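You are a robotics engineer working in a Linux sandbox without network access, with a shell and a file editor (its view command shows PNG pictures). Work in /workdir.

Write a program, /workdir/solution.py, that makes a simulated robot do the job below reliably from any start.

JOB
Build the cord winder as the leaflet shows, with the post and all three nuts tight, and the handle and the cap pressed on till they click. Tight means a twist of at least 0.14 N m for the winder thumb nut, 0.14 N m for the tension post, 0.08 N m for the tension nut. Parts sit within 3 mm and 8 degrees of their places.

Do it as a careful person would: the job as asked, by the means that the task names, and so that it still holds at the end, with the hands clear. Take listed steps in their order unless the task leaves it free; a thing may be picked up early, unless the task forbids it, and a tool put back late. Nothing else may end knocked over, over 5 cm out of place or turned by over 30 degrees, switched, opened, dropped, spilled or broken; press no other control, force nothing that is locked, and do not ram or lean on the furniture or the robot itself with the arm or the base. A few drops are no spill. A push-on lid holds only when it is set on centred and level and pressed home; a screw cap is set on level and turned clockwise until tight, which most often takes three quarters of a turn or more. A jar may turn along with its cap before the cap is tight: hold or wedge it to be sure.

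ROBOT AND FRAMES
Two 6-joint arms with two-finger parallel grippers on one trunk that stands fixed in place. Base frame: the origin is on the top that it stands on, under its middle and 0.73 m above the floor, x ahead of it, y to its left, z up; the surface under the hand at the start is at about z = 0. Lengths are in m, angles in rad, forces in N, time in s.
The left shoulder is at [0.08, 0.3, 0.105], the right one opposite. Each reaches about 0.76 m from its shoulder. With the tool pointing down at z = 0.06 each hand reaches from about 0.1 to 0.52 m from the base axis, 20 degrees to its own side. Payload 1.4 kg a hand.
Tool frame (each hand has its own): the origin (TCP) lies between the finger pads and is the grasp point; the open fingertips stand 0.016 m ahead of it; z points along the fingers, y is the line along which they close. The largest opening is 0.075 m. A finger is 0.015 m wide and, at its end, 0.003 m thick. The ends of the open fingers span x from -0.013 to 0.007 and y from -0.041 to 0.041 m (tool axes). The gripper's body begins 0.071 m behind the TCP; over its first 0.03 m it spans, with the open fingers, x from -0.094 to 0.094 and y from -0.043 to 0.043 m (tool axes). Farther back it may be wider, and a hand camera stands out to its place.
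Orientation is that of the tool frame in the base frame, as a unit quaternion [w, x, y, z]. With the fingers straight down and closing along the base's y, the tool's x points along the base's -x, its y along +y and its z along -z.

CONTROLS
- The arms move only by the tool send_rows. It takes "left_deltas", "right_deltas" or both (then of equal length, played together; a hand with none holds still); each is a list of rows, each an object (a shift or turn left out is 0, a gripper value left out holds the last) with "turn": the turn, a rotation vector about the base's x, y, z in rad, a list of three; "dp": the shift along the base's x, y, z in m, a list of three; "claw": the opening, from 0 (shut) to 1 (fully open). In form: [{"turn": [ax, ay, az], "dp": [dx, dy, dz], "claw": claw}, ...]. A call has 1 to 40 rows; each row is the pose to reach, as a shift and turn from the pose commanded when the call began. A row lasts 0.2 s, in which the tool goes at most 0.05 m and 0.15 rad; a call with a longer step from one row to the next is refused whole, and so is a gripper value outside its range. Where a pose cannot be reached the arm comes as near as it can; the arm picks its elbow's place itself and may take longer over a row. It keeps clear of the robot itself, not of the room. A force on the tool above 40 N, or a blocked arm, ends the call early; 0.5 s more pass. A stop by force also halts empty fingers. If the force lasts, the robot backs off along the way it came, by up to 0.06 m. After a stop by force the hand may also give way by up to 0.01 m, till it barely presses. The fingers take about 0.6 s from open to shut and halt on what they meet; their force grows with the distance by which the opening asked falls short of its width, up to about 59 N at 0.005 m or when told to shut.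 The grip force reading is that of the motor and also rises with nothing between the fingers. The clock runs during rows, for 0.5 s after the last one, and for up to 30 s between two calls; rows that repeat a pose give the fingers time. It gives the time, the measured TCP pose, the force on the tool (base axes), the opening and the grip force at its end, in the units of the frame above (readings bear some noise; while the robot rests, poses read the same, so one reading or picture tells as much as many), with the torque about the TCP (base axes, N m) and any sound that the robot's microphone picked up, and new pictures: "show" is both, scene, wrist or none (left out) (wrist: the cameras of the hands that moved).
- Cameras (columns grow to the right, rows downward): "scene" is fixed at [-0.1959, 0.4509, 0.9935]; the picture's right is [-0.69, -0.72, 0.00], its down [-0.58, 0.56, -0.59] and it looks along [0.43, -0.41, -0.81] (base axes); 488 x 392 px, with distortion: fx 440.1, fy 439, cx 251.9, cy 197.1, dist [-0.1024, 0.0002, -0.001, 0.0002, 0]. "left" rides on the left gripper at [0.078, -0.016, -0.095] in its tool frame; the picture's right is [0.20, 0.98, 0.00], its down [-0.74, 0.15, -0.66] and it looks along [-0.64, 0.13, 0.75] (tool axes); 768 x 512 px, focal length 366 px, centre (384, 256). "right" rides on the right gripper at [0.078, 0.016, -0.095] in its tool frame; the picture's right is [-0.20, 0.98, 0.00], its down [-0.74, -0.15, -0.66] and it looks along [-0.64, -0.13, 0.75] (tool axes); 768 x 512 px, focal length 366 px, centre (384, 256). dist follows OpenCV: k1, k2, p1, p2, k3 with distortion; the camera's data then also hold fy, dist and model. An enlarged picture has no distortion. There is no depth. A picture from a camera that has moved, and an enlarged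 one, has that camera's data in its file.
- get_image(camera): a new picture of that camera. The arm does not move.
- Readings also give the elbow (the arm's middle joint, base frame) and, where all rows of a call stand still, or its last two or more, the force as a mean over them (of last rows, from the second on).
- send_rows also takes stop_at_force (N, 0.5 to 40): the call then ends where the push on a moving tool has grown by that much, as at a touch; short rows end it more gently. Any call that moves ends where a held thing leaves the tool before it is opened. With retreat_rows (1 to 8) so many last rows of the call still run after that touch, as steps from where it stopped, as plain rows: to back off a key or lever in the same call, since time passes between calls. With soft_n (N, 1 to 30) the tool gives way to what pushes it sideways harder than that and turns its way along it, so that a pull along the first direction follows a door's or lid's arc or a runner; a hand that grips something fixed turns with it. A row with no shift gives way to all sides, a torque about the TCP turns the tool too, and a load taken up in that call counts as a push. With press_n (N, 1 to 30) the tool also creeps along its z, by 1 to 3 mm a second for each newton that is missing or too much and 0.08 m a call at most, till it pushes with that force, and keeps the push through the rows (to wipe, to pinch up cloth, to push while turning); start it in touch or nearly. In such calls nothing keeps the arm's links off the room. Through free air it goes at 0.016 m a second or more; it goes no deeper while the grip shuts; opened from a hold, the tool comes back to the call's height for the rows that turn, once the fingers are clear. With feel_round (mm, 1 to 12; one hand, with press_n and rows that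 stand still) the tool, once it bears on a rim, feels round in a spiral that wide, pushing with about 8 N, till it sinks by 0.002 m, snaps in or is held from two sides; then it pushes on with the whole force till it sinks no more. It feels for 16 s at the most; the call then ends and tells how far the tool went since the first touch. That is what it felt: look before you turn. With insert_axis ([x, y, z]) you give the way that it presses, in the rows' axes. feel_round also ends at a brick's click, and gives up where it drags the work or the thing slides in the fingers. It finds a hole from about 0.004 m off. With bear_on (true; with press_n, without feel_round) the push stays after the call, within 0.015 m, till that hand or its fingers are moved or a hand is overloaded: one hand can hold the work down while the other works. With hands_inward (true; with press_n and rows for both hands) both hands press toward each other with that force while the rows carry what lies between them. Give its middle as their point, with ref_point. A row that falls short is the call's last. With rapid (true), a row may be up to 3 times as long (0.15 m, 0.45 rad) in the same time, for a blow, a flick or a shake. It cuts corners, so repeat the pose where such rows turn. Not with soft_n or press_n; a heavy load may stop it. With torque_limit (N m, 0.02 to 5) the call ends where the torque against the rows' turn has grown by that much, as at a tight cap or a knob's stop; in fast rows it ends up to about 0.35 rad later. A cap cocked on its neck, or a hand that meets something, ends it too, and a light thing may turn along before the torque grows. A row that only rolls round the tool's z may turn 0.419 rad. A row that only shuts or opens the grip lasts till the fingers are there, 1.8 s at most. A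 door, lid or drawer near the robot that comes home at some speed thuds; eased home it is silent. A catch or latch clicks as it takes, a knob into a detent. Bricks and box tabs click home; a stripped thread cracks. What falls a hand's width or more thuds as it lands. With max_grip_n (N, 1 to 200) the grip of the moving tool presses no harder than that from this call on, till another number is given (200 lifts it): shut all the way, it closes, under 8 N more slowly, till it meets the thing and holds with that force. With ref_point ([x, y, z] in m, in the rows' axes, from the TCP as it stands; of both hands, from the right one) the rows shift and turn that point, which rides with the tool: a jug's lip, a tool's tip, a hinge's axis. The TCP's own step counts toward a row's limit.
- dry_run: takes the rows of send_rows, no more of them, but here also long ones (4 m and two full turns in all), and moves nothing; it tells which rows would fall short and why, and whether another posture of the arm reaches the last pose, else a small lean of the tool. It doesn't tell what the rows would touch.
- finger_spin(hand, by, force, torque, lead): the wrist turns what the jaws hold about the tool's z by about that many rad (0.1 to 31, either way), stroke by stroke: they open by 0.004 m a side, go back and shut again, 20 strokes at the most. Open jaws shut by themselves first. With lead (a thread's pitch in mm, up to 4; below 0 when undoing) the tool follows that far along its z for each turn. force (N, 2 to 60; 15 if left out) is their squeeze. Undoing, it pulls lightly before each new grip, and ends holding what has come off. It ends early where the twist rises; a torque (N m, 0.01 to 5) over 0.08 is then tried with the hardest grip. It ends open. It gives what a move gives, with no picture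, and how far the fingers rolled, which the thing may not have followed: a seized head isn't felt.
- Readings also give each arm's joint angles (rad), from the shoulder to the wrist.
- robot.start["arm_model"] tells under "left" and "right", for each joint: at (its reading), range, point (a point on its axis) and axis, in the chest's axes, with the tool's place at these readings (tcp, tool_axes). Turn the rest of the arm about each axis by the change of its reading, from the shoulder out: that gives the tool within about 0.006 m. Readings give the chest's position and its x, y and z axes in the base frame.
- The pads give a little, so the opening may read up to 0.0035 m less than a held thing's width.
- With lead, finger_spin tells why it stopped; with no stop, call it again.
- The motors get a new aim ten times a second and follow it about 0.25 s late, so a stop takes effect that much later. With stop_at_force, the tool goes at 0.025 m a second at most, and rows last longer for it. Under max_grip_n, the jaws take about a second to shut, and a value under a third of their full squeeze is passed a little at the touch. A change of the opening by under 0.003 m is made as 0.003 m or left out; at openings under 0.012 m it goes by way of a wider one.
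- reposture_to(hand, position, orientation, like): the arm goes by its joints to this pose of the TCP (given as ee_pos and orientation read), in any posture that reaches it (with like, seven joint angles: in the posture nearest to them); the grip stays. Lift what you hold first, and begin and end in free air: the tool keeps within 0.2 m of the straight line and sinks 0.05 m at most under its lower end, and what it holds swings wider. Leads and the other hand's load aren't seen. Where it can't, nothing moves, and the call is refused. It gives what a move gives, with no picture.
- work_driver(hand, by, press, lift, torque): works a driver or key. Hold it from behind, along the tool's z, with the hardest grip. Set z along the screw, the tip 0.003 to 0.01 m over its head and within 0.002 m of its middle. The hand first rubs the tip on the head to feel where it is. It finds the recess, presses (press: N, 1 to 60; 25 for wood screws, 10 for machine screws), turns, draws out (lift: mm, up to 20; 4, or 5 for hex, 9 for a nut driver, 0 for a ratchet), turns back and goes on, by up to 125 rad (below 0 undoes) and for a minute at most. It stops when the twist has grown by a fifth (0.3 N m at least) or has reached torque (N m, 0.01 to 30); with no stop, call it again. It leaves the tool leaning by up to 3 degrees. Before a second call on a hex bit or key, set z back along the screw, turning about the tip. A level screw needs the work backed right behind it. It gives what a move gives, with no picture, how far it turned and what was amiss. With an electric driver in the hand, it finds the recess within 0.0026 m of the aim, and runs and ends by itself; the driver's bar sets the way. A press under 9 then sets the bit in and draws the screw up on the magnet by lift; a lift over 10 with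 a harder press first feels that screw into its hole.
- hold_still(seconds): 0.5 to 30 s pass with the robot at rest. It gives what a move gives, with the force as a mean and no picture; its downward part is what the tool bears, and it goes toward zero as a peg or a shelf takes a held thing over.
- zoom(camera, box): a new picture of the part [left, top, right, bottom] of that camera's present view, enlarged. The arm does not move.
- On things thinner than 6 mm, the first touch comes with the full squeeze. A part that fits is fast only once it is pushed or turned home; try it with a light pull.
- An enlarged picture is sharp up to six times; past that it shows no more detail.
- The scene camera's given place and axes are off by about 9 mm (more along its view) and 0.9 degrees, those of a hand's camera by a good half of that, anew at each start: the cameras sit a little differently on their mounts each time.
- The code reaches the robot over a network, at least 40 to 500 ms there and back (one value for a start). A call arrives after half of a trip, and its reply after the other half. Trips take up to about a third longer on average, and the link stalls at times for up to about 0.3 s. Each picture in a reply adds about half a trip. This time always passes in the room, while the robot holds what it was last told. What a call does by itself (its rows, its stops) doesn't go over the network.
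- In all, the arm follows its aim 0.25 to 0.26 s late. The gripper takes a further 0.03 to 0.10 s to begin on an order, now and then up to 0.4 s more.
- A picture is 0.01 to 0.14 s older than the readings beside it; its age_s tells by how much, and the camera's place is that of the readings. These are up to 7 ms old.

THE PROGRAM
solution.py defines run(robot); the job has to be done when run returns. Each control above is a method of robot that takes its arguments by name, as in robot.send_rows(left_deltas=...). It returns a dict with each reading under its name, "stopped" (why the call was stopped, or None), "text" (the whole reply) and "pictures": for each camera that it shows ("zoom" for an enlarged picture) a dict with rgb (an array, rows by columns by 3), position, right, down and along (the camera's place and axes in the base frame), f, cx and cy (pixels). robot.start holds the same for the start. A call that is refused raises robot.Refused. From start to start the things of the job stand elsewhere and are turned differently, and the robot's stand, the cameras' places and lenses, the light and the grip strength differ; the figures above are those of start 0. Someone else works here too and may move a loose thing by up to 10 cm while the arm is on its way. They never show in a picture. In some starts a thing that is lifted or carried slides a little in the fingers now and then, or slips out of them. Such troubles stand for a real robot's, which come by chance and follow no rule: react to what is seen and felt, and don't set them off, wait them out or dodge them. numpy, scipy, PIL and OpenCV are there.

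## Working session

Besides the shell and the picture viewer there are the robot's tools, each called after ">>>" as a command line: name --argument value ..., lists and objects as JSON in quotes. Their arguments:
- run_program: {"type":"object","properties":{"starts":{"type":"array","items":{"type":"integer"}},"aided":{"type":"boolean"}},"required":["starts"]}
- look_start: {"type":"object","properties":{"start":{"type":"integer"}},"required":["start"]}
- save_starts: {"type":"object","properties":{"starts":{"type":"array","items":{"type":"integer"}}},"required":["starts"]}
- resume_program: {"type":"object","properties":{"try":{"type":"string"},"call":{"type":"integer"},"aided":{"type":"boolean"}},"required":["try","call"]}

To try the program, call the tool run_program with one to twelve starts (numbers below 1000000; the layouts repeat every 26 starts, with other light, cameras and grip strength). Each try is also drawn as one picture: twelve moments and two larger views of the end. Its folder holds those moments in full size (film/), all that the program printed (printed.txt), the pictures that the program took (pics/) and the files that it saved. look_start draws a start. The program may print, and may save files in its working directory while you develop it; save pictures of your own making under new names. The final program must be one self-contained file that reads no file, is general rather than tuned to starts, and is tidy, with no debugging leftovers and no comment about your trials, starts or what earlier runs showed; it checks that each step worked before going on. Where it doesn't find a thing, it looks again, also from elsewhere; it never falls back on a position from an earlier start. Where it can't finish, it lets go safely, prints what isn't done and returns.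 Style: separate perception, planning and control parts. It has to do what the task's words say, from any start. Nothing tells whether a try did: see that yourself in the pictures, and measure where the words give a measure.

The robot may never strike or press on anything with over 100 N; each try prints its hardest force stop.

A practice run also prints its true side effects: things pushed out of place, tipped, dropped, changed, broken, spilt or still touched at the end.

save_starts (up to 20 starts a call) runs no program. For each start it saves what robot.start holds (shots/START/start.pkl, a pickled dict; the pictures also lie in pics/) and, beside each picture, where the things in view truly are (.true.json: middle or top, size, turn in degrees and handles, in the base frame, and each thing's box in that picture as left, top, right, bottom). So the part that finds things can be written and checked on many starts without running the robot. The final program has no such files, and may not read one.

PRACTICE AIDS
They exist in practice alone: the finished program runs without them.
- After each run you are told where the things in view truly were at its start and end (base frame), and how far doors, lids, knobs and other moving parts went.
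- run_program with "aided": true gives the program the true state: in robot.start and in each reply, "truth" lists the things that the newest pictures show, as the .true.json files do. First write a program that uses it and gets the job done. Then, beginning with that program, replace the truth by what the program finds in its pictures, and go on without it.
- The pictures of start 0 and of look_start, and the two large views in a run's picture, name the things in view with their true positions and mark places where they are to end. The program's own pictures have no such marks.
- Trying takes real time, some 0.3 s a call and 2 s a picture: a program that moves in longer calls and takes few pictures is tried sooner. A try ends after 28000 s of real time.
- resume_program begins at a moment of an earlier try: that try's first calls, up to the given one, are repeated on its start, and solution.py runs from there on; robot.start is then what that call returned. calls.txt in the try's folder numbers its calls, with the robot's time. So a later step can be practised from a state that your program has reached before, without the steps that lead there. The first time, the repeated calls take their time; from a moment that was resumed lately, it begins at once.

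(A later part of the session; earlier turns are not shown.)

>>> run_program --starts '[0,2,3,4,5,7,10,11]' --aided true

```text
start 0: the program ran to its end; ended at 1056 s after 498 calls; force stops 0; side effects: none; picture: runs/011_start0/film.png
truly, at the start (base frame, m): crank wheel middle [0.36, 0.375, 0.031], turned 93.0 degrees; idler gear middle [0.113, 0.041, 0.01], turned -129.0 degrees; reel pinion middle [0.378, -0.035, 0.035], turned 163.0 degrees; drive flange middle [0.37, -0.268, 0.006], turned -70.0 degrees; tension disc middle [0.254, -0.345, 0.02], turned -90.0 degrees; tension disc middle [0.254, -0.41, 0.023], turned -90.0 degrees; cord guide middle [0.37, -0.472, 0.041], turned -90.0 degrees; idler cap middle [0.297, 0.078, 0.006], turned -105.0 degrees; crank handle middle [0.137, 0.191, 0.009], turned -176.0 degrees; winder thumb nut middle [0.432, -0.392, 0.007], turned 179.0 degrees; tension post middle [0.192, -0.563, 0.009], turned -130.0 degrees; tension nut middle [0.19, -0.183, 0.007], turned 134.0 degrees; winder parts board middle [0.295, -0.398, 0.013], turned -90.0 degrees; cord winder leaflet middle [0.541, -0.149, 0.133], turned -86.0 degrees; cord cone middle [0.6, -0.43, 0.083], turned -90.0 degrees; cord cone middle [0.59, -0.545, 0.083], turned -90.0 degrees
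truly, at the end (base frame, m): crank wheel middle [0.281, -0.014, 0.047], turned -93.0 degrees; idler gear middle [0.28, -0.086, 0.026], turned -149.0 degrees; reel pinion middle [0.28, -0.126, 0.051], turned 144.0 degrees; drive flange middle [0.28, -0.127, 0.036], turned 24.0 degrees; reel core middle [0.28, -0.126, 0.058], turned 168.0 degrees; top flange middle [0.279, -0.126, 0.08], turned -140.0 degrees; tension disc middle [0.254, -0.345, 0.02], turned -90.0 degrees; tension disc middle [0.254, -0.41, 0.023], turned -90.0 degrees; cord guide middle [0.37, -0.472, 0.041], turned -90.0 degrees; winder thumb nut middle [0.28, -0.126, 0.094], turned 20.0 degrees; idler cap middle [0.28, -0.085, 0.042], turned -117.0 degrees; crank handle middle [0.282, 0.025, 0.072], turned -179.0 degrees; winder thumb nut middle [0.28, -0.025, 0.062], turned -21.0 degrees; tension nut middle [0.19, -0.183, 0.007], turned 134.0 degrees; cord winder leaflet middle [0.541, -0.149, 0.133], turned -86.0 degrees; winder parts board middle [0.295, -0.397, 0.013], turned -90.0 degrees
140
  gate 7.0 try 0 [0.2 0.3 7.8] [-0.5 -0.1  2.1] [0.7 0.4 6.2] true mid z 80 est 79.1 tilt 0 yaw -140
  on true mid z 80 est 79.1 tilt 0 yaw -140 [0.7 0.4 6.2] 
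  after sup 0.92 vis 0.93 [-0.5 -0.   2.1  0.1 -0.3  0.2] ([0.074, 0.086], 0)
thumb nut on the reel
 inspect thumb nut sup 0.72 tilt 0.1 z 12.1
 plan 2.6 ('right', 8) 
  hover lean 8 gap 22.8 [ 0.  -0.  -0.2 -0.  -0.   0. ] true mid z 112 est 111.7 tilt 0 yaw 11
  gate 9.4 try 0 [-0.3 -0.1 10.7] [ 0.1 -0.1  6.2] [1.7 1.2 5.1] true mid z 100 est 100.0 tilt 0 yaw 12
  on true mid z 100 est 100.0 tilt 0 yaw 12 [1.7 1.2 5.1] 
 arcs [[-6.3  -4.2 ]
 [-2.15  2.1 ]
 [ 4.15  6.25]] leaflet
  back true mid z 100 est 97.3 tilt 0 yaw 15 [0.7 0.3 2.9] [ 0.03 -0.03 -0.14]
  stroke 0 true mid z 99 est 96.7 tilt 0 yaw 137 [ 2.8 -0.9  2.4] [ 0.06 -0.07  0.05] [  3. -12.  14.   0.   4.  -9.] gap 22.8 
  stroke 1 true mid z 99 est 93.5 tilt 0 yaw -101 [ 1.6 -0.2  0.6] [ 0.04 -0.03  0.06] [  2. -10.  15.   1.  -0.  -9.] gap 22.8 
  stroke 2 true mid z 98 est 92.7 tilt 0 yaw 18 [2.6 0.2 1.2] [-0.04  0.08  0.05] [  1. -13.   8.   2.   5.  -4.] gap 22.8 
  stroke 3 true mid z 97 est 93.7 tilt 0 yaw 137 [1.7 0.4 1.8] [0.01 0.02 0.05] [  1. -12.  10.   2.   2. -11.] gap 22.8 
  stroke 4 true mid z 97 est 93.8 tilt 0 yaw -103 [0.9 0.  0.3] [ 0.07 -0.1   0.03] [  3. -13.  11.  -1.   3. -15.] gap 22.8 
  stroke 5 true mid z 96 est 93.6 tilt 0 yaw 17 [1.5 0.8 0.8] [ 0.01 -0.12  0.02] [  5. -17.  14.  -4.   0. -15.] gap 22.8 
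  stroke 6 true mid z 95 est 94.1 tilt 0 yaw 137 [ 0.4 -1.1  1.6] [-0.04 -0.02  0.03] [  5. -16.  15.  -3.  -4. -16.] gap 22.8 
  stroke 7 true mid z 95 est 94.7 tilt 0 yaw -104 [2.6 0.4 0.9] [-0.05  0.02  0.05] [  2. -12.  14.  -4.   1.  -9.] gap 22.8 
  stroke 8 true mid z 94 est 93.8 tilt 0 yaw 22 [ 2.  -1.1  0.7] [-0.01  0.06  0.23] [  2.  -8.   6.   6.   5. -22.] gap 22.8 
Traceback (most recent call last):
  File "/workdir/src/h_control.py", line 133, in circle
    self.follow(path, push, **options)
    ~~~~~~~~~~~^^^^^^^^^^^^^^^^^^^^^^^
  File "/workdir/src/h_control.py", line 85, in follow
    self.command(np.array(aims) + push, path, **options)
    ~~~~~~~~~~~~^^^^^^^^^^^^^^^^^^^^^^^^^^^^^^^^^^^^^^^^
  File "/workdir/src/h_control.py", line 75, in command
    raise Trouble(f"the {self.side} arm was stopped: {reply['stopped']}")
<run_path>.Trouble: the right arm was stopped: stopped in row 22 (right hand): the held thing left the tool; the commanded pose is now the measured one
cpu 30.100921554

start 2: the program ran to its end; ended at 1159 s after 409 calls; force stops 0; side effects: cw flange is still touched; picture: runs/011_start2/film.png
truly, at the start (base frame, m): crank wheel middle [0.219, -0.128, 0.031], turned 126.0 degrees; idler gear middle [0.153, 0.041, 0.01], turned 90.0 degrees; reel pinion middle [0.249, 0.091, 0.035], turned -19.0 degrees; drive flange middle [0.316, -0.272, 0.006], turned -110.0 degrees; reel core middle [0.31, -0.174, 0.022], turned -77.0 degrees; top flange middle [0.357, -0.512, 0.006], turned 11.0 degrees; tension disc middle [0.494, -0.276, 0.02], turned -45.0 degrees; tension disc middle [0.54, -0.322, 0.023], turned -45.0 degrees; tension spring middle [0.41, -0.155, 0.021], turned -19.0 degrees; cord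 guide middle [0.666, -0.284, 0.041], turned -45.0 degrees; winder thumb nut middle [0.617, -0.454, 0.007], turned -46.0 degrees; idler cap middle [0.1, -0.005, 0.006], turned -77.0 degrees; crank handle middle [0.085, -0.071, 0.009], turned -133.0 degrees; winder thumb nut middle [0.348, -0.332, 0.007], turned -28.0 degrees; tension post middle [0.714, -0.215, 0.009], turned -142.0 degrees; tension nut middle [0.532, -0.515, 0.007], turned 51.0 degrees
truly, at the end (base frame, m): crank wheel middle [0.294, -0.024, 0.047], turned -137.0 degrees; idler gear middle [0.329, -0.074, 0.026], turned -103.0 degrees; reel pinion middle [0.358, -0.103, 0.051], turned 92.0 degrees; drive flange middle [0.358, -0.103, 0.036], turned 91.0 degrees; reel core middle [0.357, -0.103, 0.058], turned 116.0 degrees; top flange middle [0.357, -0.104, 0.09], turned 122.0 degrees; tension disc middle [0.494, -0.276, 0.02], turned -45.0 degrees; tension disc middle [0.54, -0.322, 0.023], turned -45.0 degrees; cord guide middle [0.666, -0.284, 0.041], turned -45.0 degrees; winder thumb nut middle [0.286, -0.032, 0.067], turned -178.0 degrees; idler cap middle [0.329, -0.075, 0.042], turned -63.0 degrees; crank handle middle [0.322, 0.003, 0.072], turned -42.0 degrees; winder thumb nut middle [0.358, -0.103, 0.1], turned -98.0 degrees; tension post middle [0.714, -0.215, 0.009], turned -142.0 degrees; tension nut middle [0.532, -0.515, 0.007], turned 51.0 degrees; cord winder leaflet middle [0.575, 0.083, 0.133], turned -45.0 degrees
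ilt 0 yaw -89
  gate 5.8 try 1 [-0.9 -0.6  6.9] [-0.6 -0.3  1.3] [ 1.2 -0.3  2. ] true mid z 36 est 36.1 tilt 0 yaw -101
  on true mid z 36 est 36.1 tilt 0 yaw -101 [ 1.2 -0.3  2. ] 
  after sup 0.59 vis 0.83 [-0.3 -0.3  0.7  0.3 -0.5 -1.9] ([0.03, 0.042], 0)
reel core
 inspect reel core sup 0.76 tilt 0.1 z 0.1
 plan 2.8 ('right', 16) 
  hover lean 15 gap 33.1 [ 0.1  0.2 -0.6 -0.   0.  -0. ] true mid z 128 est 127.8 tilt 1 yaw -72
  gate 62.2 try 0 [-0.3 -0.2 63.1] [-1.2 -0.7 52.9] [ 2.3 -0.3  0.5] true mid z 109 est 108.2 tilt 1 yaw -74
  gate 6.7 try 0 [-0.  -0.5 10. ] [-0.5 -0.3  2.5] [-0.1  0.3  2.9] true mid z 58 est 57.7 tilt 0 yaw -75
  on true mid z 58 est 57.7 tilt 0 yaw -75 [-0.1  0.3  2.9] 
  after sup 0.80 vis 0.95 [-1.1 -0.6  2.2  0.2 -0.3  0.5] ([0.036, 0.08], 0)
top flange
 inspect top flange sup 0.89 tilt 0.2 z -0.3
 plan 2.7 ('right', 16) 
  hover lean 16 gap 54.0 [ 0.  -0.1 -0.6  0.  -0.   0. ] true mid z 112 est 110.8 tilt 1 yaw 71
  gate 25.2 try 0 [-0.3 -0.3 28.1] [-0.7 -0.7 19.2] [1.  1.1 1.3] true mid z 96 est 95.6 tilt 1 yaw 71
  gate 14.8 try 0 [-0.1 -0.2 18.7] [-0.6 -1.1  8.1] [ 0.4 -0.2  0.9] true mid z 85 est 84.5 tilt 1 yaw 71
  gate 7.0 try 0 [ 0.3 -0.  10. ] [-0.1 -0.7  3. ] [0.3 1.  5.2] true mid z 80 est 79.5 tilt 0 yaw 71
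  on true mid z 80 est 79.5 tilt 0 yaw 71 [0.3 1.  5.2] 
  after sup 0.88 vis 0.93 [-0.1 -0.5  2.   0.1 -0.3 -0.3] ([0.074, 0.086], 0)
thumb nut on the reel
 inspect thumb nut sup 0.64 tilt 0.1 z -0.1
 plan 2.7 ('right', 8) 
  hover lean 12 gap 22.7 [-0.   0.3 -0.3 -0.1 -0.  -0.1] true mid z 112 est 111.4 tilt 4 yaw 33
  gate 9.4 try 0 [ 0.3 -0.2  8.9] [ 0.3 -0.1  5.5] [2.1 1.8 3.5] true mid z 100 est 99.3 tilt 0 yaw 33
  on true mid z 100 est 99.3 tilt 0 yaw 33 [2.1 1.8 3.5] 
 arcs [[-6.3  -4.1 ]
 [-1.95  2.15]
 [ 4.3   6.25]] spin
  spin {'stopped': 'the grip shut on nothing', 'clock': 936.4, 'fingers rolled': 2.339, 'strokes': 3} [-7.57 -3.81 -3.5 ] true mid z 100 est 92.9 tilt 0 yaw -97
  spin {'stopped': None, 'clock': 1010.5, 'fingers rolled': 1.082, 'strokes': 3} [ -0.61  -1.1  -25.42] true mid z 100 est 70.9 tilt 0 yaw -98
  spin {'stopped': None, 'clock': 1078.5, 'fingers rolled': 0.873, 'strokes': 3} [ -0.37  -1.83 -21.68] true mid z 100 est 74.7 tilt 0 yaw -98
  spin {'stopped': None, 'clock': 1150.5, 'fingers rolled': 3.211, 'strokes': 4} [ -0.23  -1.06 -21.  ] true mid z 100 est 75.3 tilt 0 yaw -98
  after sup 0.61 vis 1.00 [ 0.5 -0.7  4.8  0.3  0.2 -0.2] ([0.093, 0.107], 0)
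cpu 31.452401209

start 3: the program ran to its end; ended at 155 s after 56 calls; force stops 0; side effects: none; picture: runs/011_start3/film.png
truly, at the start (base frame, m): crank wheel middle [0.103, 0.128, 0.031], turned 107.0 degrees; idler gear middle [0.173, -0.13, 0.01], turned 106.0 degrees; reel pinion middle [0.295, -0.032, 0.035], turned 18.0 degrees; drive flange middle [0.293, -0.38, 0.006], turned 142.0 degrees; reel core middle [0.504, -0.306, 0.022], turned 123.0 degrees; top flange middle [0.412, -0.577, 0.006], turned 71.0 degrees; tension disc middle [0.494, -0.418, 0.02], turned -45.0 degrees; tension disc middle [0.54, -0.464, 0.023], turned -45.0 degrees; cord guide middle [0.666, -0.426, 0.041], turned -45.0 degrees; winder thumb nut middle [0.168, -0.294, 0.007], turned -103.0 degrees; crank handle middle [0.16, -0.224, 0.009], turned -92.0 degrees; winder thumb nut middle [0.305, -0.3, 0.007], turned -148.0 degrees; tension post middle [0.454, -0.434, 0.021], turned -2.0 degrees; tension nut middle [0.635, -0.274, 0.007], turned 155.0 degrees; cord winder leaflet middle [0.528, -0.032, 0.133], turned -45.0 degrees; winder parts board middle [0.56, -0.426, 0.013], turned -45.0 degrees
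truly, at the end (base frame, m): crank wheel middle [0.103, 0.128, 0.031], turned 107.0 degrees; idler gear middle [0.173, -0.13, 0.01], turned 106.0 degrees; reel pinion middle [0.295, -0.032, 0.035], turned 18.0 degrees; drive flange middle [0.293, -0.38, 0.006], turned 142.0 degrees; reel core middle [0.504, -0.306, 0.022], turned 123.0 degrees; top flange middle [0.412, -0.577, 0.006], turned 71.0 degrees; tension disc middle [0.494, -0.418, 0.02], turned -45.0 degrees; tension disc middle [0.54, -0.464, 0.023], turned -45.0 degrees; cord guide middle [0.666, -0.426, 0.041], turned -45.0 degrees; winder thumb nut middle [0.168, -0.294, 0.007], turned -103.0 degrees; idler cap middle [-0.048, -0.181, 0.006], turned -170.0 degrees; crank handle middle [0.16, -0.224, 0.009], turned -92.0 degrees; winder thumb nut middle [0.305, -0.3, 0.007], turned -148.0 degrees; tension post middle [0.454, -0.434, 0.021], turned -2.0 degrees; tension nut middle [0.635, -0.274, 0.007], turned 155.0 degrees; winder parts board middle [0.56, -0.426, 0.013], turned -45.0 degrees
tension post
 inspect tension post sup 0.69 tilt 89.8 z 12.3
 plan inf None 
Traceback (most recent call last):
  File "solution.py", line 100, in do
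    hold,seat=job.put_on(step); part=hold.part; DEV.say('  on',DEV.tz(hold),hold.arm.force,hold.arm.heard)
              ~~~~~~~~~~^^^^^^
  File "/workdir/src/k_job.py", line 114, in put_on
    hold = self.fetch(step)
  File "/workdir/src/k_job.py", line 91, in fetch
    raise Trouble(f"the {step.kind.name} cannot be taken as it lies")
<run_path>.Trouble: the tension post cannot be taken as it lies
cpu 17.341397311

start 4: the program ran to its end; ended at 703 s after 327 calls; force stops 0; side effects: none; picture: runs/011_start4/film.png
truly, at the start (base frame, m): crank wheel middle [0.252, 0.383, 0.031], turned 65.0 degrees; idler gear middle [0.439, 0.475, 0.01], turned 138.0 degrees; reel pinion middle [0.137, 0.162, 0.035], turned -167.0 degrees; drive flange middle [0.25, 0.145, 0.021], turned 152.0 degrees; reel core middle [0.128, 0.082, 0.022], turned 178.0 degrees; top flange middle [0.257, -0.285, 0.006], turned 102.0 degrees; tension disc middle [0.254, -0.095, 0.02], turned -90.0 degrees; tension disc middle [0.254, -0.16, 0.023], turned -90.0 degrees; tension spring middle [0.424, -0.102, 0.007], turned 77.0 degrees; cord guide middle [0.37, -0.222, 0.041], turned -90.0 degrees; winder thumb nut middle [0.409, -0.021, 0.007], turned -179.0 degrees; crank handle middle [0.346, 0.441, 0.009], turned -169.0 degrees; winder thumb nut middle [0.111, -0.004, 0.007], turned -37.0 degrees; tension post middle [0.124, -0.228, 0.009], turned -87.0 degrees; tension nut middle [0.121, -0.179, 0.007], turned 168.0 degrees; cord winder leaflet middle [0.545, 0.158, 0.133], turned -87.0 degrees
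truly, at the end (base frame, m): crank wheel middle [0.252, 0.383, 0.031], turned 65.0 degrees; idler gear middle [0.439, 0.475, 0.01], turned 138.0 degrees; drive flange middle [0.092, -0.083, 0.006], turned 89.0 degrees; reel core middle [0.128, 0.082, 0.022], turned 178.0 degrees; top flange middle [0.257, -0.285, 0.006], turned 102.0 degrees; tension disc middle [0.254, -0.095, 0.02], turned -90.0 degrees; tension disc middle [0.254, -0.16, 0.023], turned -90.0 degrees; tension spring middle [0.424, -0.102, 0.007], turned 77.0 degrees; cord guide middle [0.37, -0.222, 0.041], turned -90.0 degrees; winder thumb nut middle [0.28, 0.225, 0.062], turned -162.0 degrees; idler cap middle [0.194, 0.22, 0.006], turned 131.0 degrees; crank handle middle [0.346, 0.441, 0.009], turned -169.0 degrees; winder thumb nut middle [0.28, 0.124, 0.094], turned -5.0 degrees; tension post middle [0.126, -0.228, 0.009], turned 4.0 degrees; tension nut middle [0.121, -0.179, 0.007], turned 168.0 degrees; winder parts board middle [0.295, -0.148, 0.013], turned -90.0 degrees
97 est 95.1 tilt 0 yaw -118 [1.2 0.1 0.7] [-0.1  -0.08 -0.01] [  7. -12.  11.  -2.  -5. -22.] gap 22.9 
  stroke 5 true mid z 96 est 93.5 tilt 0 yaw 3 [ 2.2 -1.7 -0.4] [-0.18 -0.04  0.08] [  9. -19.  13.  -6.  -2. -24.] gap 22.9 
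  stroke 6 true mid z 95 est 94.3 tilt 0 yaw 123 [-0.1 -0.3 -0.3] [0.01 0.01 0.06] [  7. -12.   8.   2.  -5. -20.] gap 22.9 
  stroke 7 true mid z 95 est 94.7 tilt 0 yaw -117 [ 0.1 -1.3  0.9] [-0.1  -0.01  0.03] [ 12. -17.  15.  -4. -11. -31.] gap 22.9 
  stroke 8 true mid z 94 est 94.7 tilt 0 yaw 8 [ 0.  -0.1  1.4] [-0.06 -0.05  0.19] [  8. -16.  14.  -6.  -0. -31.] gap 22.9 
  stroke 9 true mid z 94 est 94.8 tilt 0 yaw 7 [ 0.3 -1.1  1. ] [-0.05 -0.03  0.08] [ 10. -14.  13.  -7.   1. -31.] gap 22.9 
  twist 0.05 turned -0.0 true mid z 94 est 96.1 tilt 0 yaw 7 [1.  0.3 2.8] [-0.04  0.07  0.1 ] 
  twist 0.1 turned -0.0 true mid z 94 est 96.1 tilt 0 yaw 7 [ 0.4 -0.2  1.6] [-0.06  0.06  0.1 ] 
  twist 0.15 turned -0.0 true mid z 94 est 96.1 tilt 0 yaw 7 [ 0.6  0.8 -0.3] [-0.09  0.14  0.17] 
  twist 0.2 turned -0.0 true mid z 94 est 96.1 tilt 0 yaw 7 [-0.2  0.9 -0.2] [-0.01  0.07  0.14] 
  twist 0.25 turned -0.2 true mid z 94 est 96.1 tilt 0 yaw 7 [ 0.   1.  -0.6] [-0.08  0.07  0.19] 
  twist 0.3 turned -0.4 true mid z 94 est 96.2 tilt 0 yaw 6 [0.  1.  0.1] [-0.01  0.02  0.22] 
  twist 0.4 turned -1.8 true mid z 94 est 96.2 tilt 0 yaw 5 [-0.7  1.  -0.8] [-0.12  0.06  0.24] 
  twist 0.5 turned -2.5 true mid z 94 est 96.1 tilt 0 yaw 2 [-0.8  1.1 -0.8] [-0.08  0.06  0.23] 
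  twist 0.65 turned -4.2 true mid z 94 est 96.0 tilt 0 yaw -2 [-1.4  1.8  0.2] [-0.07 -0.01  0.26] 
  twist 0.8 turned -4.4 true mid z 94 est 96.1 tilt 0 yaw -6 [0.1 2.5 0. ] [-0.03 -0.04  0.49] 
  twist 1 turned -5.4 true mid z 94 est 96.0 tilt 0 yaw -6 [ 0.5  0.4 -0.2] [-0.05 -0.03  0.45] 
  twist 1.3 turned -11.8 true mid z 94 est 95.9 tilt 0 yaw -5 [-0.5  2.1  0.6] [-0.01 -0.11  0.2 ] 
  after sup 0.71 vis 1.00 [ 0.2 -0.4 -1.   0.1  0.3  1.8] ([0.087, 0.101], 0)
tension post
 inspect tension post sup 0.59 tilt 90.0 z -0.1
 plan 12.7 ('right', 114) layover
Traceback (most recent call last):
  File "/workdir/src/k_job.py", line 114, in put_on
    hold = self.fetch(step)
  File "/workdir/src/k_job.py", line 92, in fetch
    hold = Hold.take(self.rig, part, taking)
  File "/workdir/src/j_skills.py", line 38, in take
    raise Trouble(f"the fingers did not close on the {part.kind.name}")
<run_path>.Trouble: the fingers did not close on the tension post
cpu 22.633551548

start 5: the program ran to its end; ended at 425 s after 207 calls; force stops 0; side effects: cw rack is still touched; cw disc0 is still touched; picture: runs/011_start5/film.png
truly, at the start (base frame, m): crank wheel middle [0.508, 0.08, 0.031], turned -153.0 degrees; idler gear middle [0.093, -0.112, 0.01], turned -144.0 degrees; reel pinion middle [0.225, -0.123, 0.035], turned 146.0 degrees; drive flange middle [0.418, -0.695, 0.006], turned -14.0 degrees; reel core middle [0.5, -0.67, 0.022], turned 164.0 degrees; top flange middle [0.406, -0.446, 0.014], turned -125.0 degrees; tension disc middle [0.304, -0.495, 0.02], turned -90.0 degrees; tension disc middle [0.304, -0.56, 0.023], turned -90.0 degrees; cord guide middle [0.42, -0.622, 0.041], turned -90.0 degrees; winder thumb nut middle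 [0.41, -0.53, 0.019], turned 37.0 degrees; idler cap middle [0.189, 0.04, 0.006], turned -4.0 degrees; crank handle middle [0.291, -0.033, 0.009], turned 56.0 degrees; winder thumb nut middle [0.244, -0.493, 0.019], turned -133.0 degrees; tension post middle [0.326, -0.312, 0.023], turned 105.0 degrees; tension nut middle [0.338, -0.679, 0.007], turned -118.0 degrees; winder parts board middle [0.345, -0.548, 0.013], turned -90.0 degrees
truly, at the end (base frame, m): crank wheel middle [0.508, 0.08, 0.031], turned -153.0 degrees; idler gear middle [0.093, -0.112, 0.01], turned -144.0 degrees; reel pinion middle [0.225, -0.123, 0.035], turned 146.0 degrees; reel core middle [0.5, -0.67, 0.022], turned 164.0 degrees; top flange middle [0.406, -0.446, 0.014], turned -125.0 degrees; tension disc middle [0.304, -0.495, 0.021], turned -93.0 degrees; tension disc middle [0.304, -0.56, 0.023], turned -90.0 degrees; winder thumb nut middle [0.41, -0.53, 0.019], turned 37.0 degrees; idler cap middle [0.189, 0.04, 0.006], turned -4.0 degrees; crank handle middle [0.291, -0.033, 0.009], turned 56.0 degrees; winder thumb nut middle [0.244, -0.493, 0.019], turned -133.0 degrees; tension post middle [0.33, -0.338, 0.041], turned -128.0 degrees; tension nut middle [0.338, -0.679, 0.007], turned -118.0 degrees; winder parts board middle [0.345, -0.547, 0.013], turned -90.0 degrees; cord cone middle [0.65, -0.58, 0.083], turned -90.0 degrees; cord winder leaflet middle [0.562, -0.225, 0.133], turned -88.0 degrees
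[  4. -10.  12.   3. -15. -14.] gap 17.4 
  stroke 1 true mid z 44 est 43.3 tilt 0 yaw -116 [-1.  -0.3  0.5] [0.02 0.01 0.06] [  3.  -5.  10.   4. -17.  -8.] gap 17.4 
  stroke 2 true mid z 44 est 42.6 tilt 0 yaw 73 [ 1.4  0.4 -0.9] [-0.06 -0.08  0.03] [  4. -16.  11.  -1. -14. -13.] gap 17.7 
  stroke 3 true mid z 43 est 43.6 tilt 0 yaw -97 [ 2.1 -0.3 -0.1] [0.01 0.02 0.05] [  3.  -9.   7.   3. -14. -11.] gap 17.4 
  stroke 4 true mid z 43 est 43.7 tilt 0 yaw 92 [ 2.5 -0.2  1.9] [-0.04 -0.05  0.04] [  3. -13.  13.  -5. -12.  -9.] gap 17.4 
  stroke 5 true mid z 42 est 43.7 tilt 0 yaw -77 [ 2.1 -0.1  0.2] [0.03 0.08 0.04] [  6.  -8.   7.   0. -14. -13.] gap 17.4 
  stroke 6 true mid z 42 est 43.8 tilt 0 yaw 111 [ 1.7 -0.3  1.5] [-0.03 -0.01  0.06] [  3. -10.  10.  -4. -10.  -6.] gap 17.1 
  stroke 7 true mid z 41 est 43.6 tilt 0 yaw -59 [ 1.7 -0.2 -0.1] [-0.04 -0.05  0.04] [  6. -12.  11.  -1. -15. -16.] gap 17.4 
  stroke 8 true mid z 41 est 42.9 tilt 0 yaw -127 [ 0.9 -1.6  0.9] [-0.02 -0.02  0.09] [  7. -12.   9.  -0.  -5. -19.] gap 17.1 
  stroke 9 true mid z 41 est 43.0 tilt 0 yaw -127 [ 1.7 -0.1  0.3] [-0.02  0.02  0.09] [  5.  -7.   4.   3.  -5. -11.] gap 17.4 
  twist 0.05 turned -0.0 true mid z 41 est 44.6 tilt 0 yaw -127 [-1.2  0.3 -0.3] [ 0.08 -0.09 -0.02] 
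  twist 0.1 turned -0.1 true mid z 41 est 44.7 tilt 0 yaw -127 [-0.5 -0.1 -0.2] [ 0.03 -0.08  0.04] 
  twist 0.15 turned -0.1 true mid z 41 est 44.7 tilt 0 yaw -127 [-0.6 -0.7  0.6] [ 0.08 -0.08  0.  ] 
  twist 0.2 turned -0.1 true mid z 41 est 44.7 tilt 0 yaw -127 [-1.2  0.3 -0.1] [ 0.1  -0.09  0.06] 
  twist 0.25 turned -0.4 true mid z 41 est 44.8 tilt 0 yaw -127 [-1.1 -1.   0.6] [ 0.09 -0.08  0.13] 
  twist 0.3 turned -1.0 true mid z 41 est 44.6 tilt 0 yaw -128 [-0.7  0.7 -0.4] [ 0.06 -0.07  0.2 ] 
  after sup 0.56 vis 1.00 [ 0.7 -0.5 -0.3 -0.4 -0.4  0.6] ([0.006, 0.076], 0)
lower tension disc
 inspect tension disc sup 0.69 tilt 0.3 z 17.4
 plan 2.6 ('right', 8) 
Traceback (most recent call last):
  File "/workdir/src/j_skills.py", line 74, in let_go
    self.arm.relax()
    ~~~~~~~~~~~~~~^^
  File "/workdir/src/h_control.py", line 126, in relax
    self.command([self.q])
    ~~~~~~~~~~~~^^^^^^^^^^
  File "/workdir/src/h_control.py", line 75, in command
    raise Trouble(f"the {self.side} arm was stopped: {reply['stopped']}")
<run_path>.Trouble: the right arm was stopped: stopped in row 1 (right hand): the held thing left the tool; the commanded pose is now the measured one
cpu 22.13763071

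start 7: the program ran to its end; ended at 368 s after 182 calls; force stops 0; side effects: none; picture: runs/011_start7/film.png
truly, at the start (base frame, m): crank wheel middle [0.446, -0.05, 0.031], turned -137.0 degrees; idler gear middle [0.161, 0.059, 0.01], turned -82.0 degrees; reel pinion middle [0.314, 0.075, 0.035], turned 172.0 degrees; drive flange middle [0.523, -0.459, 0.006], turned -98.0 degrees; reel core middle [0.569, -0.177, 0.022], turned 73.0 degrees; top flange middle [0.395, -0.249, 0.006], turned 95.0 degrees; tension disc middle [0.527, -0.292, 0.02], turned -53.0 degrees; tension disc middle [0.566, -0.344, 0.023], turned -53.0 degrees; tension spring middle [0.38, -0.327, 0.007], turned 138.0 degrees; cord guide middle [0.696, -0.323, 0.041], turned -53.0 degrees; winder thumb nut middle [0.491, -0.116, 0.007], turned 173.0 degrees; idler cap middle [0.266, 0.103, 0.006], turned -155.0 degrees; crank handle middle [0.119, 0.122, 0.009], turned -63.0 degrees; winder thumb nut middle [0.34, -0.299, 0.007], turned 158.0 degrees; tension post middle [0.391, -0.128, 0.023], turned 27.0 degrees; tension nut middle [0.266, -0.15, 0.007], turned -62.0 degrees
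truly, at the end (base frame, m): crank wheel middle [0.279, -0.024, 0.047], turned -48.0 degrees; idler gear middle [0.329, -0.075, 0.026], turned -31.0 degrees; reel pinion middle [0.357, -0.103, 0.051], turned 153.0 degrees; reel core middle [0.569, -0.177, 0.022], turned 73.0 degrees; top flange middle [0.395, -0.249, 0.006], turned 95.0 degrees; tension disc middle [0.527, -0.292, 0.02], turned -53.0 degrees; tension disc middle [0.566, -0.344, 0.023], turned -53.0 degrees; tension spring middle [0.38, -0.327, 0.007], turned 138.0 degrees; cord guide middle [0.696, -0.323, 0.041], turned -53.0 degrees; winder thumb nut middle [0.491, -0.116, 0.007], turned 173.0 degrees; idler cap middle [0.266, 0.103, 0.006], turned -155.0 degrees; crank handle middle [0.163, 0.063, 0.009], turned -162.0 degrees; winder thumb nut middle [0.34, -0.299, 0.007], turned 158.0 degrees; tension post middle [0.147, -0.065, 0.009], turned 61.0 degrees; tension nut middle [0.266, -0.15, 0.007], turned -62.0 degrees; cord winder leaflet middle [0.538, 0.097, 0.133], turned -44.0 degrees
 inspect tension post sup 0.48 tilt 89.9 z 14.1
reel pinion
 inspect reel pinion sup 0.72 tilt 0.1 z 0.1
 plan 3.0 ('right', 16) 
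  hover lean 16 gap 14.0 [-0.9  1.2 -0.1  0.1 -0.2  0.1] true mid z 138 est 137.4 tilt 1 yaw 150
  gate 80.4 try 0 [-2.1 -1.7 80.5] [-1.9 -0.8 70.7] [2.  1.4 2. ] true mid z 122 est 121.2 tilt 1 yaw 150
  gate 71.5 try 0 [-0.4 -0.3 73.6] [ 0.2 -0.5 62. ] [2.1 2.3 1.3] true mid z 113 est 112.6 tilt 0 yaw 150
  on true mid z 51 est 50.2 tilt 0 yaw 150 [1.  0.1 4.2] 
  after sup 0.69 vis 0.96 [-0.3  0.   0.2 -0.   0.1 44.9] ([0.016, 0.086], 0)
idler gear
 inspect idler gear sup 0.84 tilt 0.2 z 0.1
 plan 2.5 ('right', 8) 
  hover lean 7 gap 18.5 [-0.2  0.5  0.1  0.   0.   0.1] true mid z 59 est 59.0 tilt 1 yaw -29
  gate 26.4 try 0 [ 0.1  0.2 28.6] [-0.6 -0.6 20. ] [0.7 0.  0.5] true mid z 46 est 45.8 tilt 1 yaw -30
  gate 19.5 try 0 [-0.  -0.  22.4] [-0.3 -0.7 14.2] [-0.1  0.3 -0.4] true mid z 40 est 40.0 tilt 0 yaw -30
  gate 9.4 try 0 [-0.3 -0.9 13.2] [-0.3 -0.6  4.5] [ 0.7 -0.6  1.2] true mid z 30 est 30.3 tilt 1 yaw -30
  on true mid z 26 est 25.8 tilt 0 yaw -30 [1.2 0.4 2.4] 
  after sup 0.71 vis 0.92 [-0.3 -0.   0.2  0.3 -0.4 15.4] ([0.016, 0.036], 0)
crank wheel
 inspect crank wheel sup 0.69 tilt 0.2 z 0.1
 plan 2.8 ('right', 8) 
  hover lean 8 gap 25.2 [ 0.6 -0.6  0.4 -0.  -0.   0. ] true mid z 100 est 99.6 tilt 1 yaw -46
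  gate 48.0 try 0 [-0.1  0.3 49.6] [-1.1 -2.1 39.6] [ 0.6  1.  -1.1] true mid z 87 est 86.8 tilt 1 yaw -45
  gate 39.5 try 0 [-0.1 -0.4 39.6] [-0.3 -0.2 31.4] [1.1 2.  0.5] true mid z 79 est 78.6 tilt 0 yaw -45
  gate 9.4 try 0 [-0.2 -0.8 12.1] [0.1 0.3 7.9] [1.3 2.8 6.6] true mid z 55 est 55.2 tilt 1 yaw -45
  gate 9.4 try 1 [-0.6 -0.8 11.1] [-0.7  0.4  4. ] [ 0.1 -0.8  1.1] true mid z 51 est 51.2 tilt 1 yaw -48
  on true mid z 47 est 47.2 tilt 1 yaw -48 [-1.4 -0.5  1.5] 
  after sup 0.72 vis 0.90 [-0.5  0.3 -0.1  0.1 -0.2  0.2] ([0.016, 0.078], 0)
crank handle
 inspect crank handle sup 0.79 tilt 89.4 z 0.2
 plan 10.5 ('left', 89) layover
Traceback (most recent call last):
  File "/workdir/src/k_job.py", line 114, in put_on
    hold = self.fetch(step)
  File "/workdir/src/k_job.py", line 92, in fetch
    hold = Hold.take(self.rig, part, taking)
  File "/workdir/src/j_skills.py", line 23, in take
    raise Trouble(f"the {part.kind.name} is not where it was")
<run_path>.Trouble: the crank handle is not where it was
cpu 25.367395609

start 10: the program ran to its end; ended at 446 s after 224 calls; force stops 0; side effects: none; picture: runs/011_start10/film.png
truly, at the start (base frame, m): crank wheel middle [0.086, 0.109, 0.031], turned -11.0 degrees; idler gear middle [0.355, 0.036, 0.01], turned 64.0 degrees; reel pinion middle [-0.055, 0.158, 0.035], turned 80.0 degrees; drive flange middle [0.744, -0.226, 0.006], turned -50.0 degrees; reel core middle [0.484, -0.113, 0.022], turned 43.0 degrees; top flange middle [0.255, -0.189, 0.006], turned -12.0 degrees; tension disc middle [0.494, -0.276, 0.02], turned -45.0 degrees; tension disc middle [0.54, -0.322, 0.023], turned -45.0 degrees; tension spring middle [0.682, -0.209, 0.007], turned 5.0 degrees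; cord guide middle [0.666, -0.284, 0.041], turned -45.0 degrees; winder thumb nut middle [0.383, -0.356, 0.007], turned -70.0 degrees; crank handle middle [0.175, -0.118, 0.009], turned 38.0 degrees; winder thumb nut middle [0.436, -0.091, 0.007], turned -124.0 degrees; tension post middle [0.451, -0.396, 0.009], turned -126.0 degrees; tension nut middle [0.509, -0.16, 0.007], turned -85.0 degrees; winder parts board middle [0.56, -0.285, 0.013], turned -45.0 degrees
truly, at the end (base frame, m): crank wheel middle [0.086, 0.109, 0.031], turned -11.0 degrees; idler gear middle [0.355, 0.036, 0.01], turned 64.0 degrees; reel pinion middle [-0.055, 0.158, 0.035], turned 80.0 degrees; drive flange middle [0.744, -0.226, 0.006], turned -50.0 degrees; reel core middle [0.484, -0.113, 0.022], turned 43.0 degrees; top flange middle [0.255, -0.189, 0.006], turned -12.0 degrees; tension disc middle [0.402, -0.147, 0.049], turned 16.0 degrees; tension disc middle [0.402, -0.147, 0.054], turned -14.0 degrees; tension spring middle [0.682, -0.209, 0.007], turned 5.0 degrees; cord guide middle [0.666, -0.284, 0.041], turned -45.0 degrees; winder thumb nut middle [0.383, -0.356, 0.007], turned -70.0 degrees; crank handle middle [0.175, -0.118, 0.009], turned 38.0 degrees; winder thumb nut middle [0.443, 0.0, 0.007], turned -122.0 degrees; tension post middle [0.402, -0.147, 0.041], turned -66.0 degrees; tension nut middle [0.509, -0.16, 0.007], turned -85.0 degrees; winder parts board middle [0.56, -0.284, 0.013], turned -45.0 degrees
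z 42 est 41.4 tilt 0 yaw -83 [4.  2.5 1.2] [-0.07  0.1   0.06] [  1. -13.   8.   6. -11. -14.] gap 17.3 
  stroke 6 true mid z 42 est 40.8 tilt 0 yaw 97 [2.7 1.8 0.4] [-0.05  0.01 -0.01] [  3. -14.   8.   4. -11. -11.] gap 17.3 
  stroke 7 true mid z 41 est 41.6 tilt 0 yaw -64 [1.9 1.1 1.9] [-0.01 -0.08  0.1 ] [  5. -12.   9.   0.  -4. -17.] gap 17.3 
  stroke 8 true mid z 41 est 42.1 tilt 0 yaw -64 [4.5 1.4 0.7] [-0.02  0.05  0.05] [  1. -14.  13.  -3.  -6. -12.] gap 17.3 
  twist 0.05 turned -0.1 true mid z 41 est 46.7 tilt 0 yaw -64 [1.1 0.8 0.1] [0.05 0.02 0.04] 
  twist 0.1 turned -0.2 true mid z 41 est 46.7 tilt 0 yaw -64 [-1.1 -0.8  1.2] [0.08 0.03 0.  ] 
  twist 0.15 turned -0.1 true mid z 41 est 46.6 tilt 0 yaw -64 [-0.7 -0.9  1.3] [ 0.05 -0.04  0.08] 
  twist 0.2 turned -0.1 true mid z 41 est 46.6 tilt 0 yaw -64 [ 0.1 -0.6  0.8] [0.12 0.01 0.1 ] 
  twist 0.25 turned -0.7 true mid z 41 est 46.6 tilt 0 yaw -65 [-0.4 -1.4  0.4] [0.13 0.01 0.13] 
  twist 0.3 turned -1.2 true mid z 41 est 46.6 tilt 0 yaw -66 [ 1.2 -1.7 -0.2] [ 0.19 -0.02  0.1 ] 
  after sup 0.62 vis 1.00 [ 0.8 -0.2 -0.4 -0.5 -0.4  0.6] ([0.006, 0.076], 0)
lower tension disc
 inspect tension disc sup 0.71 tilt 0.5 z 17.5
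 plan 2.5 ('right', 8) 
  hover lean 9 gap 26.5 [ 0.4  0.3 -0.3  0.  -0.1  0. ] true mid z 80 est 80.5 tilt 178 yaw 15
  gate 26.2 try 0 [ 0.3 -0.2 26.9] [-0.4 -0.8 19.7] [1.7 0.9 0.4] true mid z 68 est 67.7 tilt 178 yaw 15
  on true mid z 50 est 47.4 tilt 170 yaw 16 [ 0.4 -0.4  2.9] 
  after sup 0.72 vis 0.89 [-0.5 -0.2  1.2  0.1 -0.4  2.6] ([0.047, 0.051], 180)
upper tension disc
 inspect tension disc sup 0.84 tilt 179.8 z 21.1
 plan 2.6 ('right', 164) 
  hover lean 164 gap 26.5 [ 0.3  0.3 -0.3 -0.  -0.   0. ] true mid z 82 est 82.3 tilt 1 yaw -16
  gate 25.2 try 0 [ 0.3 -0.1 25.6] [-0.3 -1.  19.4] [1.5 0.5 0.9] true mid z 73 est 72.1 tilt 1 yaw -15
  on true mid z 54 est 51.9 tilt 6 yaw -14 [ 1.2 -0.1  6.1] 
  after sup 0.77 vis 0.90 [-0.6 -0.2  1.4  0.2 -0.3 -2.8] ([0.051, 0.056], 0)
tension spring
 inspect tension spring sup 0.62 tilt 0.4 z -0.3
 plan 4.2 ('right', 37) 
Traceback (most recent call last):
  File "/workdir/src/k_job.py", line 114, in put_on
    hold = self.fetch(step)
  File "/workdir/src/k_job.py", line 92, in fetch
    hold = Hold.take(self.rig, part, taking)
  File "/workdir/src/j_skills.py", line 23, in take
    raise Trouble(f"the {part.kind.name} is not where it was")
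<run_path>.Trouble: the tension spring is not where it was
cpu 17.859729404

start 11: the program ran to its end; ended at 549 s after 271 calls; force stops 0; side effects: none; picture: runs/011_start11/film.png
truly, at the start (base frame, m): crank wheel middle [0.262, 0.19, 0.031], turned 157.0 degrees; idler gear middle [0.15, -0.209, 0.01], turned 5.0 degrees; reel pinion middle [-0.038, 0.148, 0.035], turned 157.0 degrees; drive flange middle [0.441, -0.022, 0.006], turned 122.0 degrees; reel core middle [0.36, -0.351, 0.022], turned 36.0 degrees; top flange middle [0.693, -0.372, 0.006], turned -133.0 degrees; tension disc middle [0.494, -0.276, 0.02], turned -45.0 degrees; tension disc middle [0.54, -0.322, 0.023], turned -45.0 degrees; tension spring middle [0.427, -0.26, 0.007], turned 117.0 degrees; cord guide middle [0.666, -0.284, 0.041], turned -45.0 degrees; winder thumb nut middle [0.475, -0.192, 0.007], turned 31.0 degrees; idler cap middle [0.132, 0.086, 0.006], turned 106.0 degrees; crank handle middle [0.204, -0.119, 0.009], turned 58.0 degrees; winder thumb nut middle [0.31, -0.177, 0.007], turned -85.0 degrees; tension post middle [0.512, -0.141, 0.009], turned -175.0 degrees; tension nut middle [0.365, -0.416, 0.007], turned -90.0 degrees
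truly, at the end (base frame, m): crank wheel middle [0.262, 0.19, 0.031], turned 157.0 degrees; idler gear middle [0.15, -0.209, 0.01], turned 5.0 degrees; reel pinion middle [0.358, -0.103, 0.051], turned -165.0 degrees; drive flange middle [0.357, -0.102, 0.036], turned 135.0 degrees; reel core middle [0.358, -0.102, 0.058], turned 77.0 degrees; top flange middle [0.358, -0.102, 0.08], turned -72.0 degrees; tension disc middle [0.494, -0.276, 0.02], turned -45.0 degrees; tension disc middle [0.54, -0.322, 0.023], turned -45.0 degrees; tension spring middle [0.427, -0.26, 0.007], turned 117.0 degrees; cord guide middle [0.666, -0.284, 0.041], turned -45.0 degrees; winder thumb nut middle [0.475, -0.192, 0.007], turned 31.0 degrees; idler cap middle [0.132, 0.086, 0.006], turned 106.0 degrees; crank handle middle [0.204, -0.119, 0.009], turned 58.0 degrees; winder thumb nut middle [0.358, -0.103, 0.094], turned -100.0 degrees; tension post middle [0.512, -0.141, 0.009], turned -175.0 degrees; tension nut middle [0.365, -0.416, 0.007], turned -90.0 degrees
4 est 83.9 tilt 0 yaw -73
  gate 7.0 try 0 [-0.6 -0.   7.6] [0.8 0.6 3.1] [-0.2  0.   3. ] true mid z 80 est 80.4 tilt 0 yaw -73
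  on true mid z 80 est 80.4 tilt 0 yaw -73 [-0.2  0.   3. ] 
  after sup 0.71 vis 0.95 [ 0.8  0.5  2.3  0.6 -0.5 -0.5] ([0.074, 0.086], 0)
thumb nut on the reel
 inspect thumb nut sup 0.64 tilt 2.2 z -1.5
 plan 2.7 ('right', 8) 
  hover lean 8 gap 22.6 [-0.  -0.1 -0.5  0.1  0.  -0.1] true mid z 113 est 112.6 tilt 1 yaw -112
  gate 9.4 try 0 [ 0.5  0.  12.7] [ 0. -0.  6.] [1.8 1.8 5.2] true mid z 100 est 99.5 tilt 0 yaw -110
  on true mid z 100 est 99.5 tilt 0 yaw -110 [1.8 1.8 5.2] 
 arcs [[-6.3  -4.1 ]
 [-1.95  2.2 ]
 [ 4.35  6.25]] own
  back true mid z 100 est 95.8 tilt 0 yaw -107 [1.4 2.  1.9] [-0.01  0.02 -0.09]
  stroke 0 true mid z 99 est 94.9 tilt 0 yaw 23 [ 0.3 -1.2  1.8] [-0.02 -0.09  0.01] [ 3. -8.  8.  1. -0. -6.] gap 22.9 
  stroke 1 true mid z 99 est 82.1 tilt 0 yaw 145 [2.8 1.6 2.5] [-0.12  0.09  0.06] [ 3. -1.  0. 13. -3. -9.] gap 22.9 
  stroke 2 true mid z 98 est 83.2 tilt 0 yaw -94 [1.9 1.1 1.3] [-0.04 -0.07  0.06] [  7. -12.  10.  -3.   1. -18.] gap 22.9 
  stroke 3 true mid z 97 est 82.7 tilt 0 yaw 27 [3.  0.9 1.3] [-0.03 -0.01  0.02] [  6. -15.  12.  -5.   1. -15.] gap 23.1 
  stroke 4 true mid z 97 est 83.7 tilt 0 yaw 148 [ 0.5 -0.7  0.5] [ 0.   -0.01  0.05] [ 4. -8.  6. -0.  2. -8.] gap 22.9 
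  stroke 5 true mid z 96 est 83.8 tilt 0 yaw -91 [2.3 1.5 0.1] [-0.05 -0.04  0.02] [  4. -11.  10.  -2.   2. -13.] gap 23.1 
  stroke 6 true mid z 95 est 83.3 tilt 0 yaw 31 [1.9 1.  0.6] [-0.06  0.02  0.04] [  5.  -6.   1.   6.  -3. -16.] gap 23.2 
  stroke 7 true mid z 95 est 84.2 tilt 0 yaw 153 [1.4 1.  0.5] [-0.03 -0.09  0.04] [  5. -10.  11.  -3.  -1. -15.] gap 22.9 
  stroke 8 true mid z 94 est 84.1 tilt 0 yaw -85 [1.9 0.8 1.7] [-0.05  0.01  0.08] [  3.  -8.   8.  -0.   1. -12.] gap 23.2 
Traceback (most recent call last):
  File "/workdir/src/h_control.py", line 133, in circle
    self.follow(path, push, **options)
    ~~~~~~~~~~~^^^^^^^^^^^^^^^^^^^^^^^
  File "/workdir/src/h_control.py", line 85, in follow
    self.command(np.array(aims) + push, path, **options)
    ~~~~~~~~~~~~^^^^^^^^^^^^^^^^^^^^^^^^^^^^^^^^^^^^^^^^
  File "/workdir/src/h_control.py", line 75, in command
    raise Trouble(f"the {self.side} arm was stopped: {reply['stopped']}")
<run_path>.Trouble: the right arm was stopped: stopped in row 21 (right hand): the held thing left the tool; the commanded pose is now the measured one
cpu 21.63065394
```

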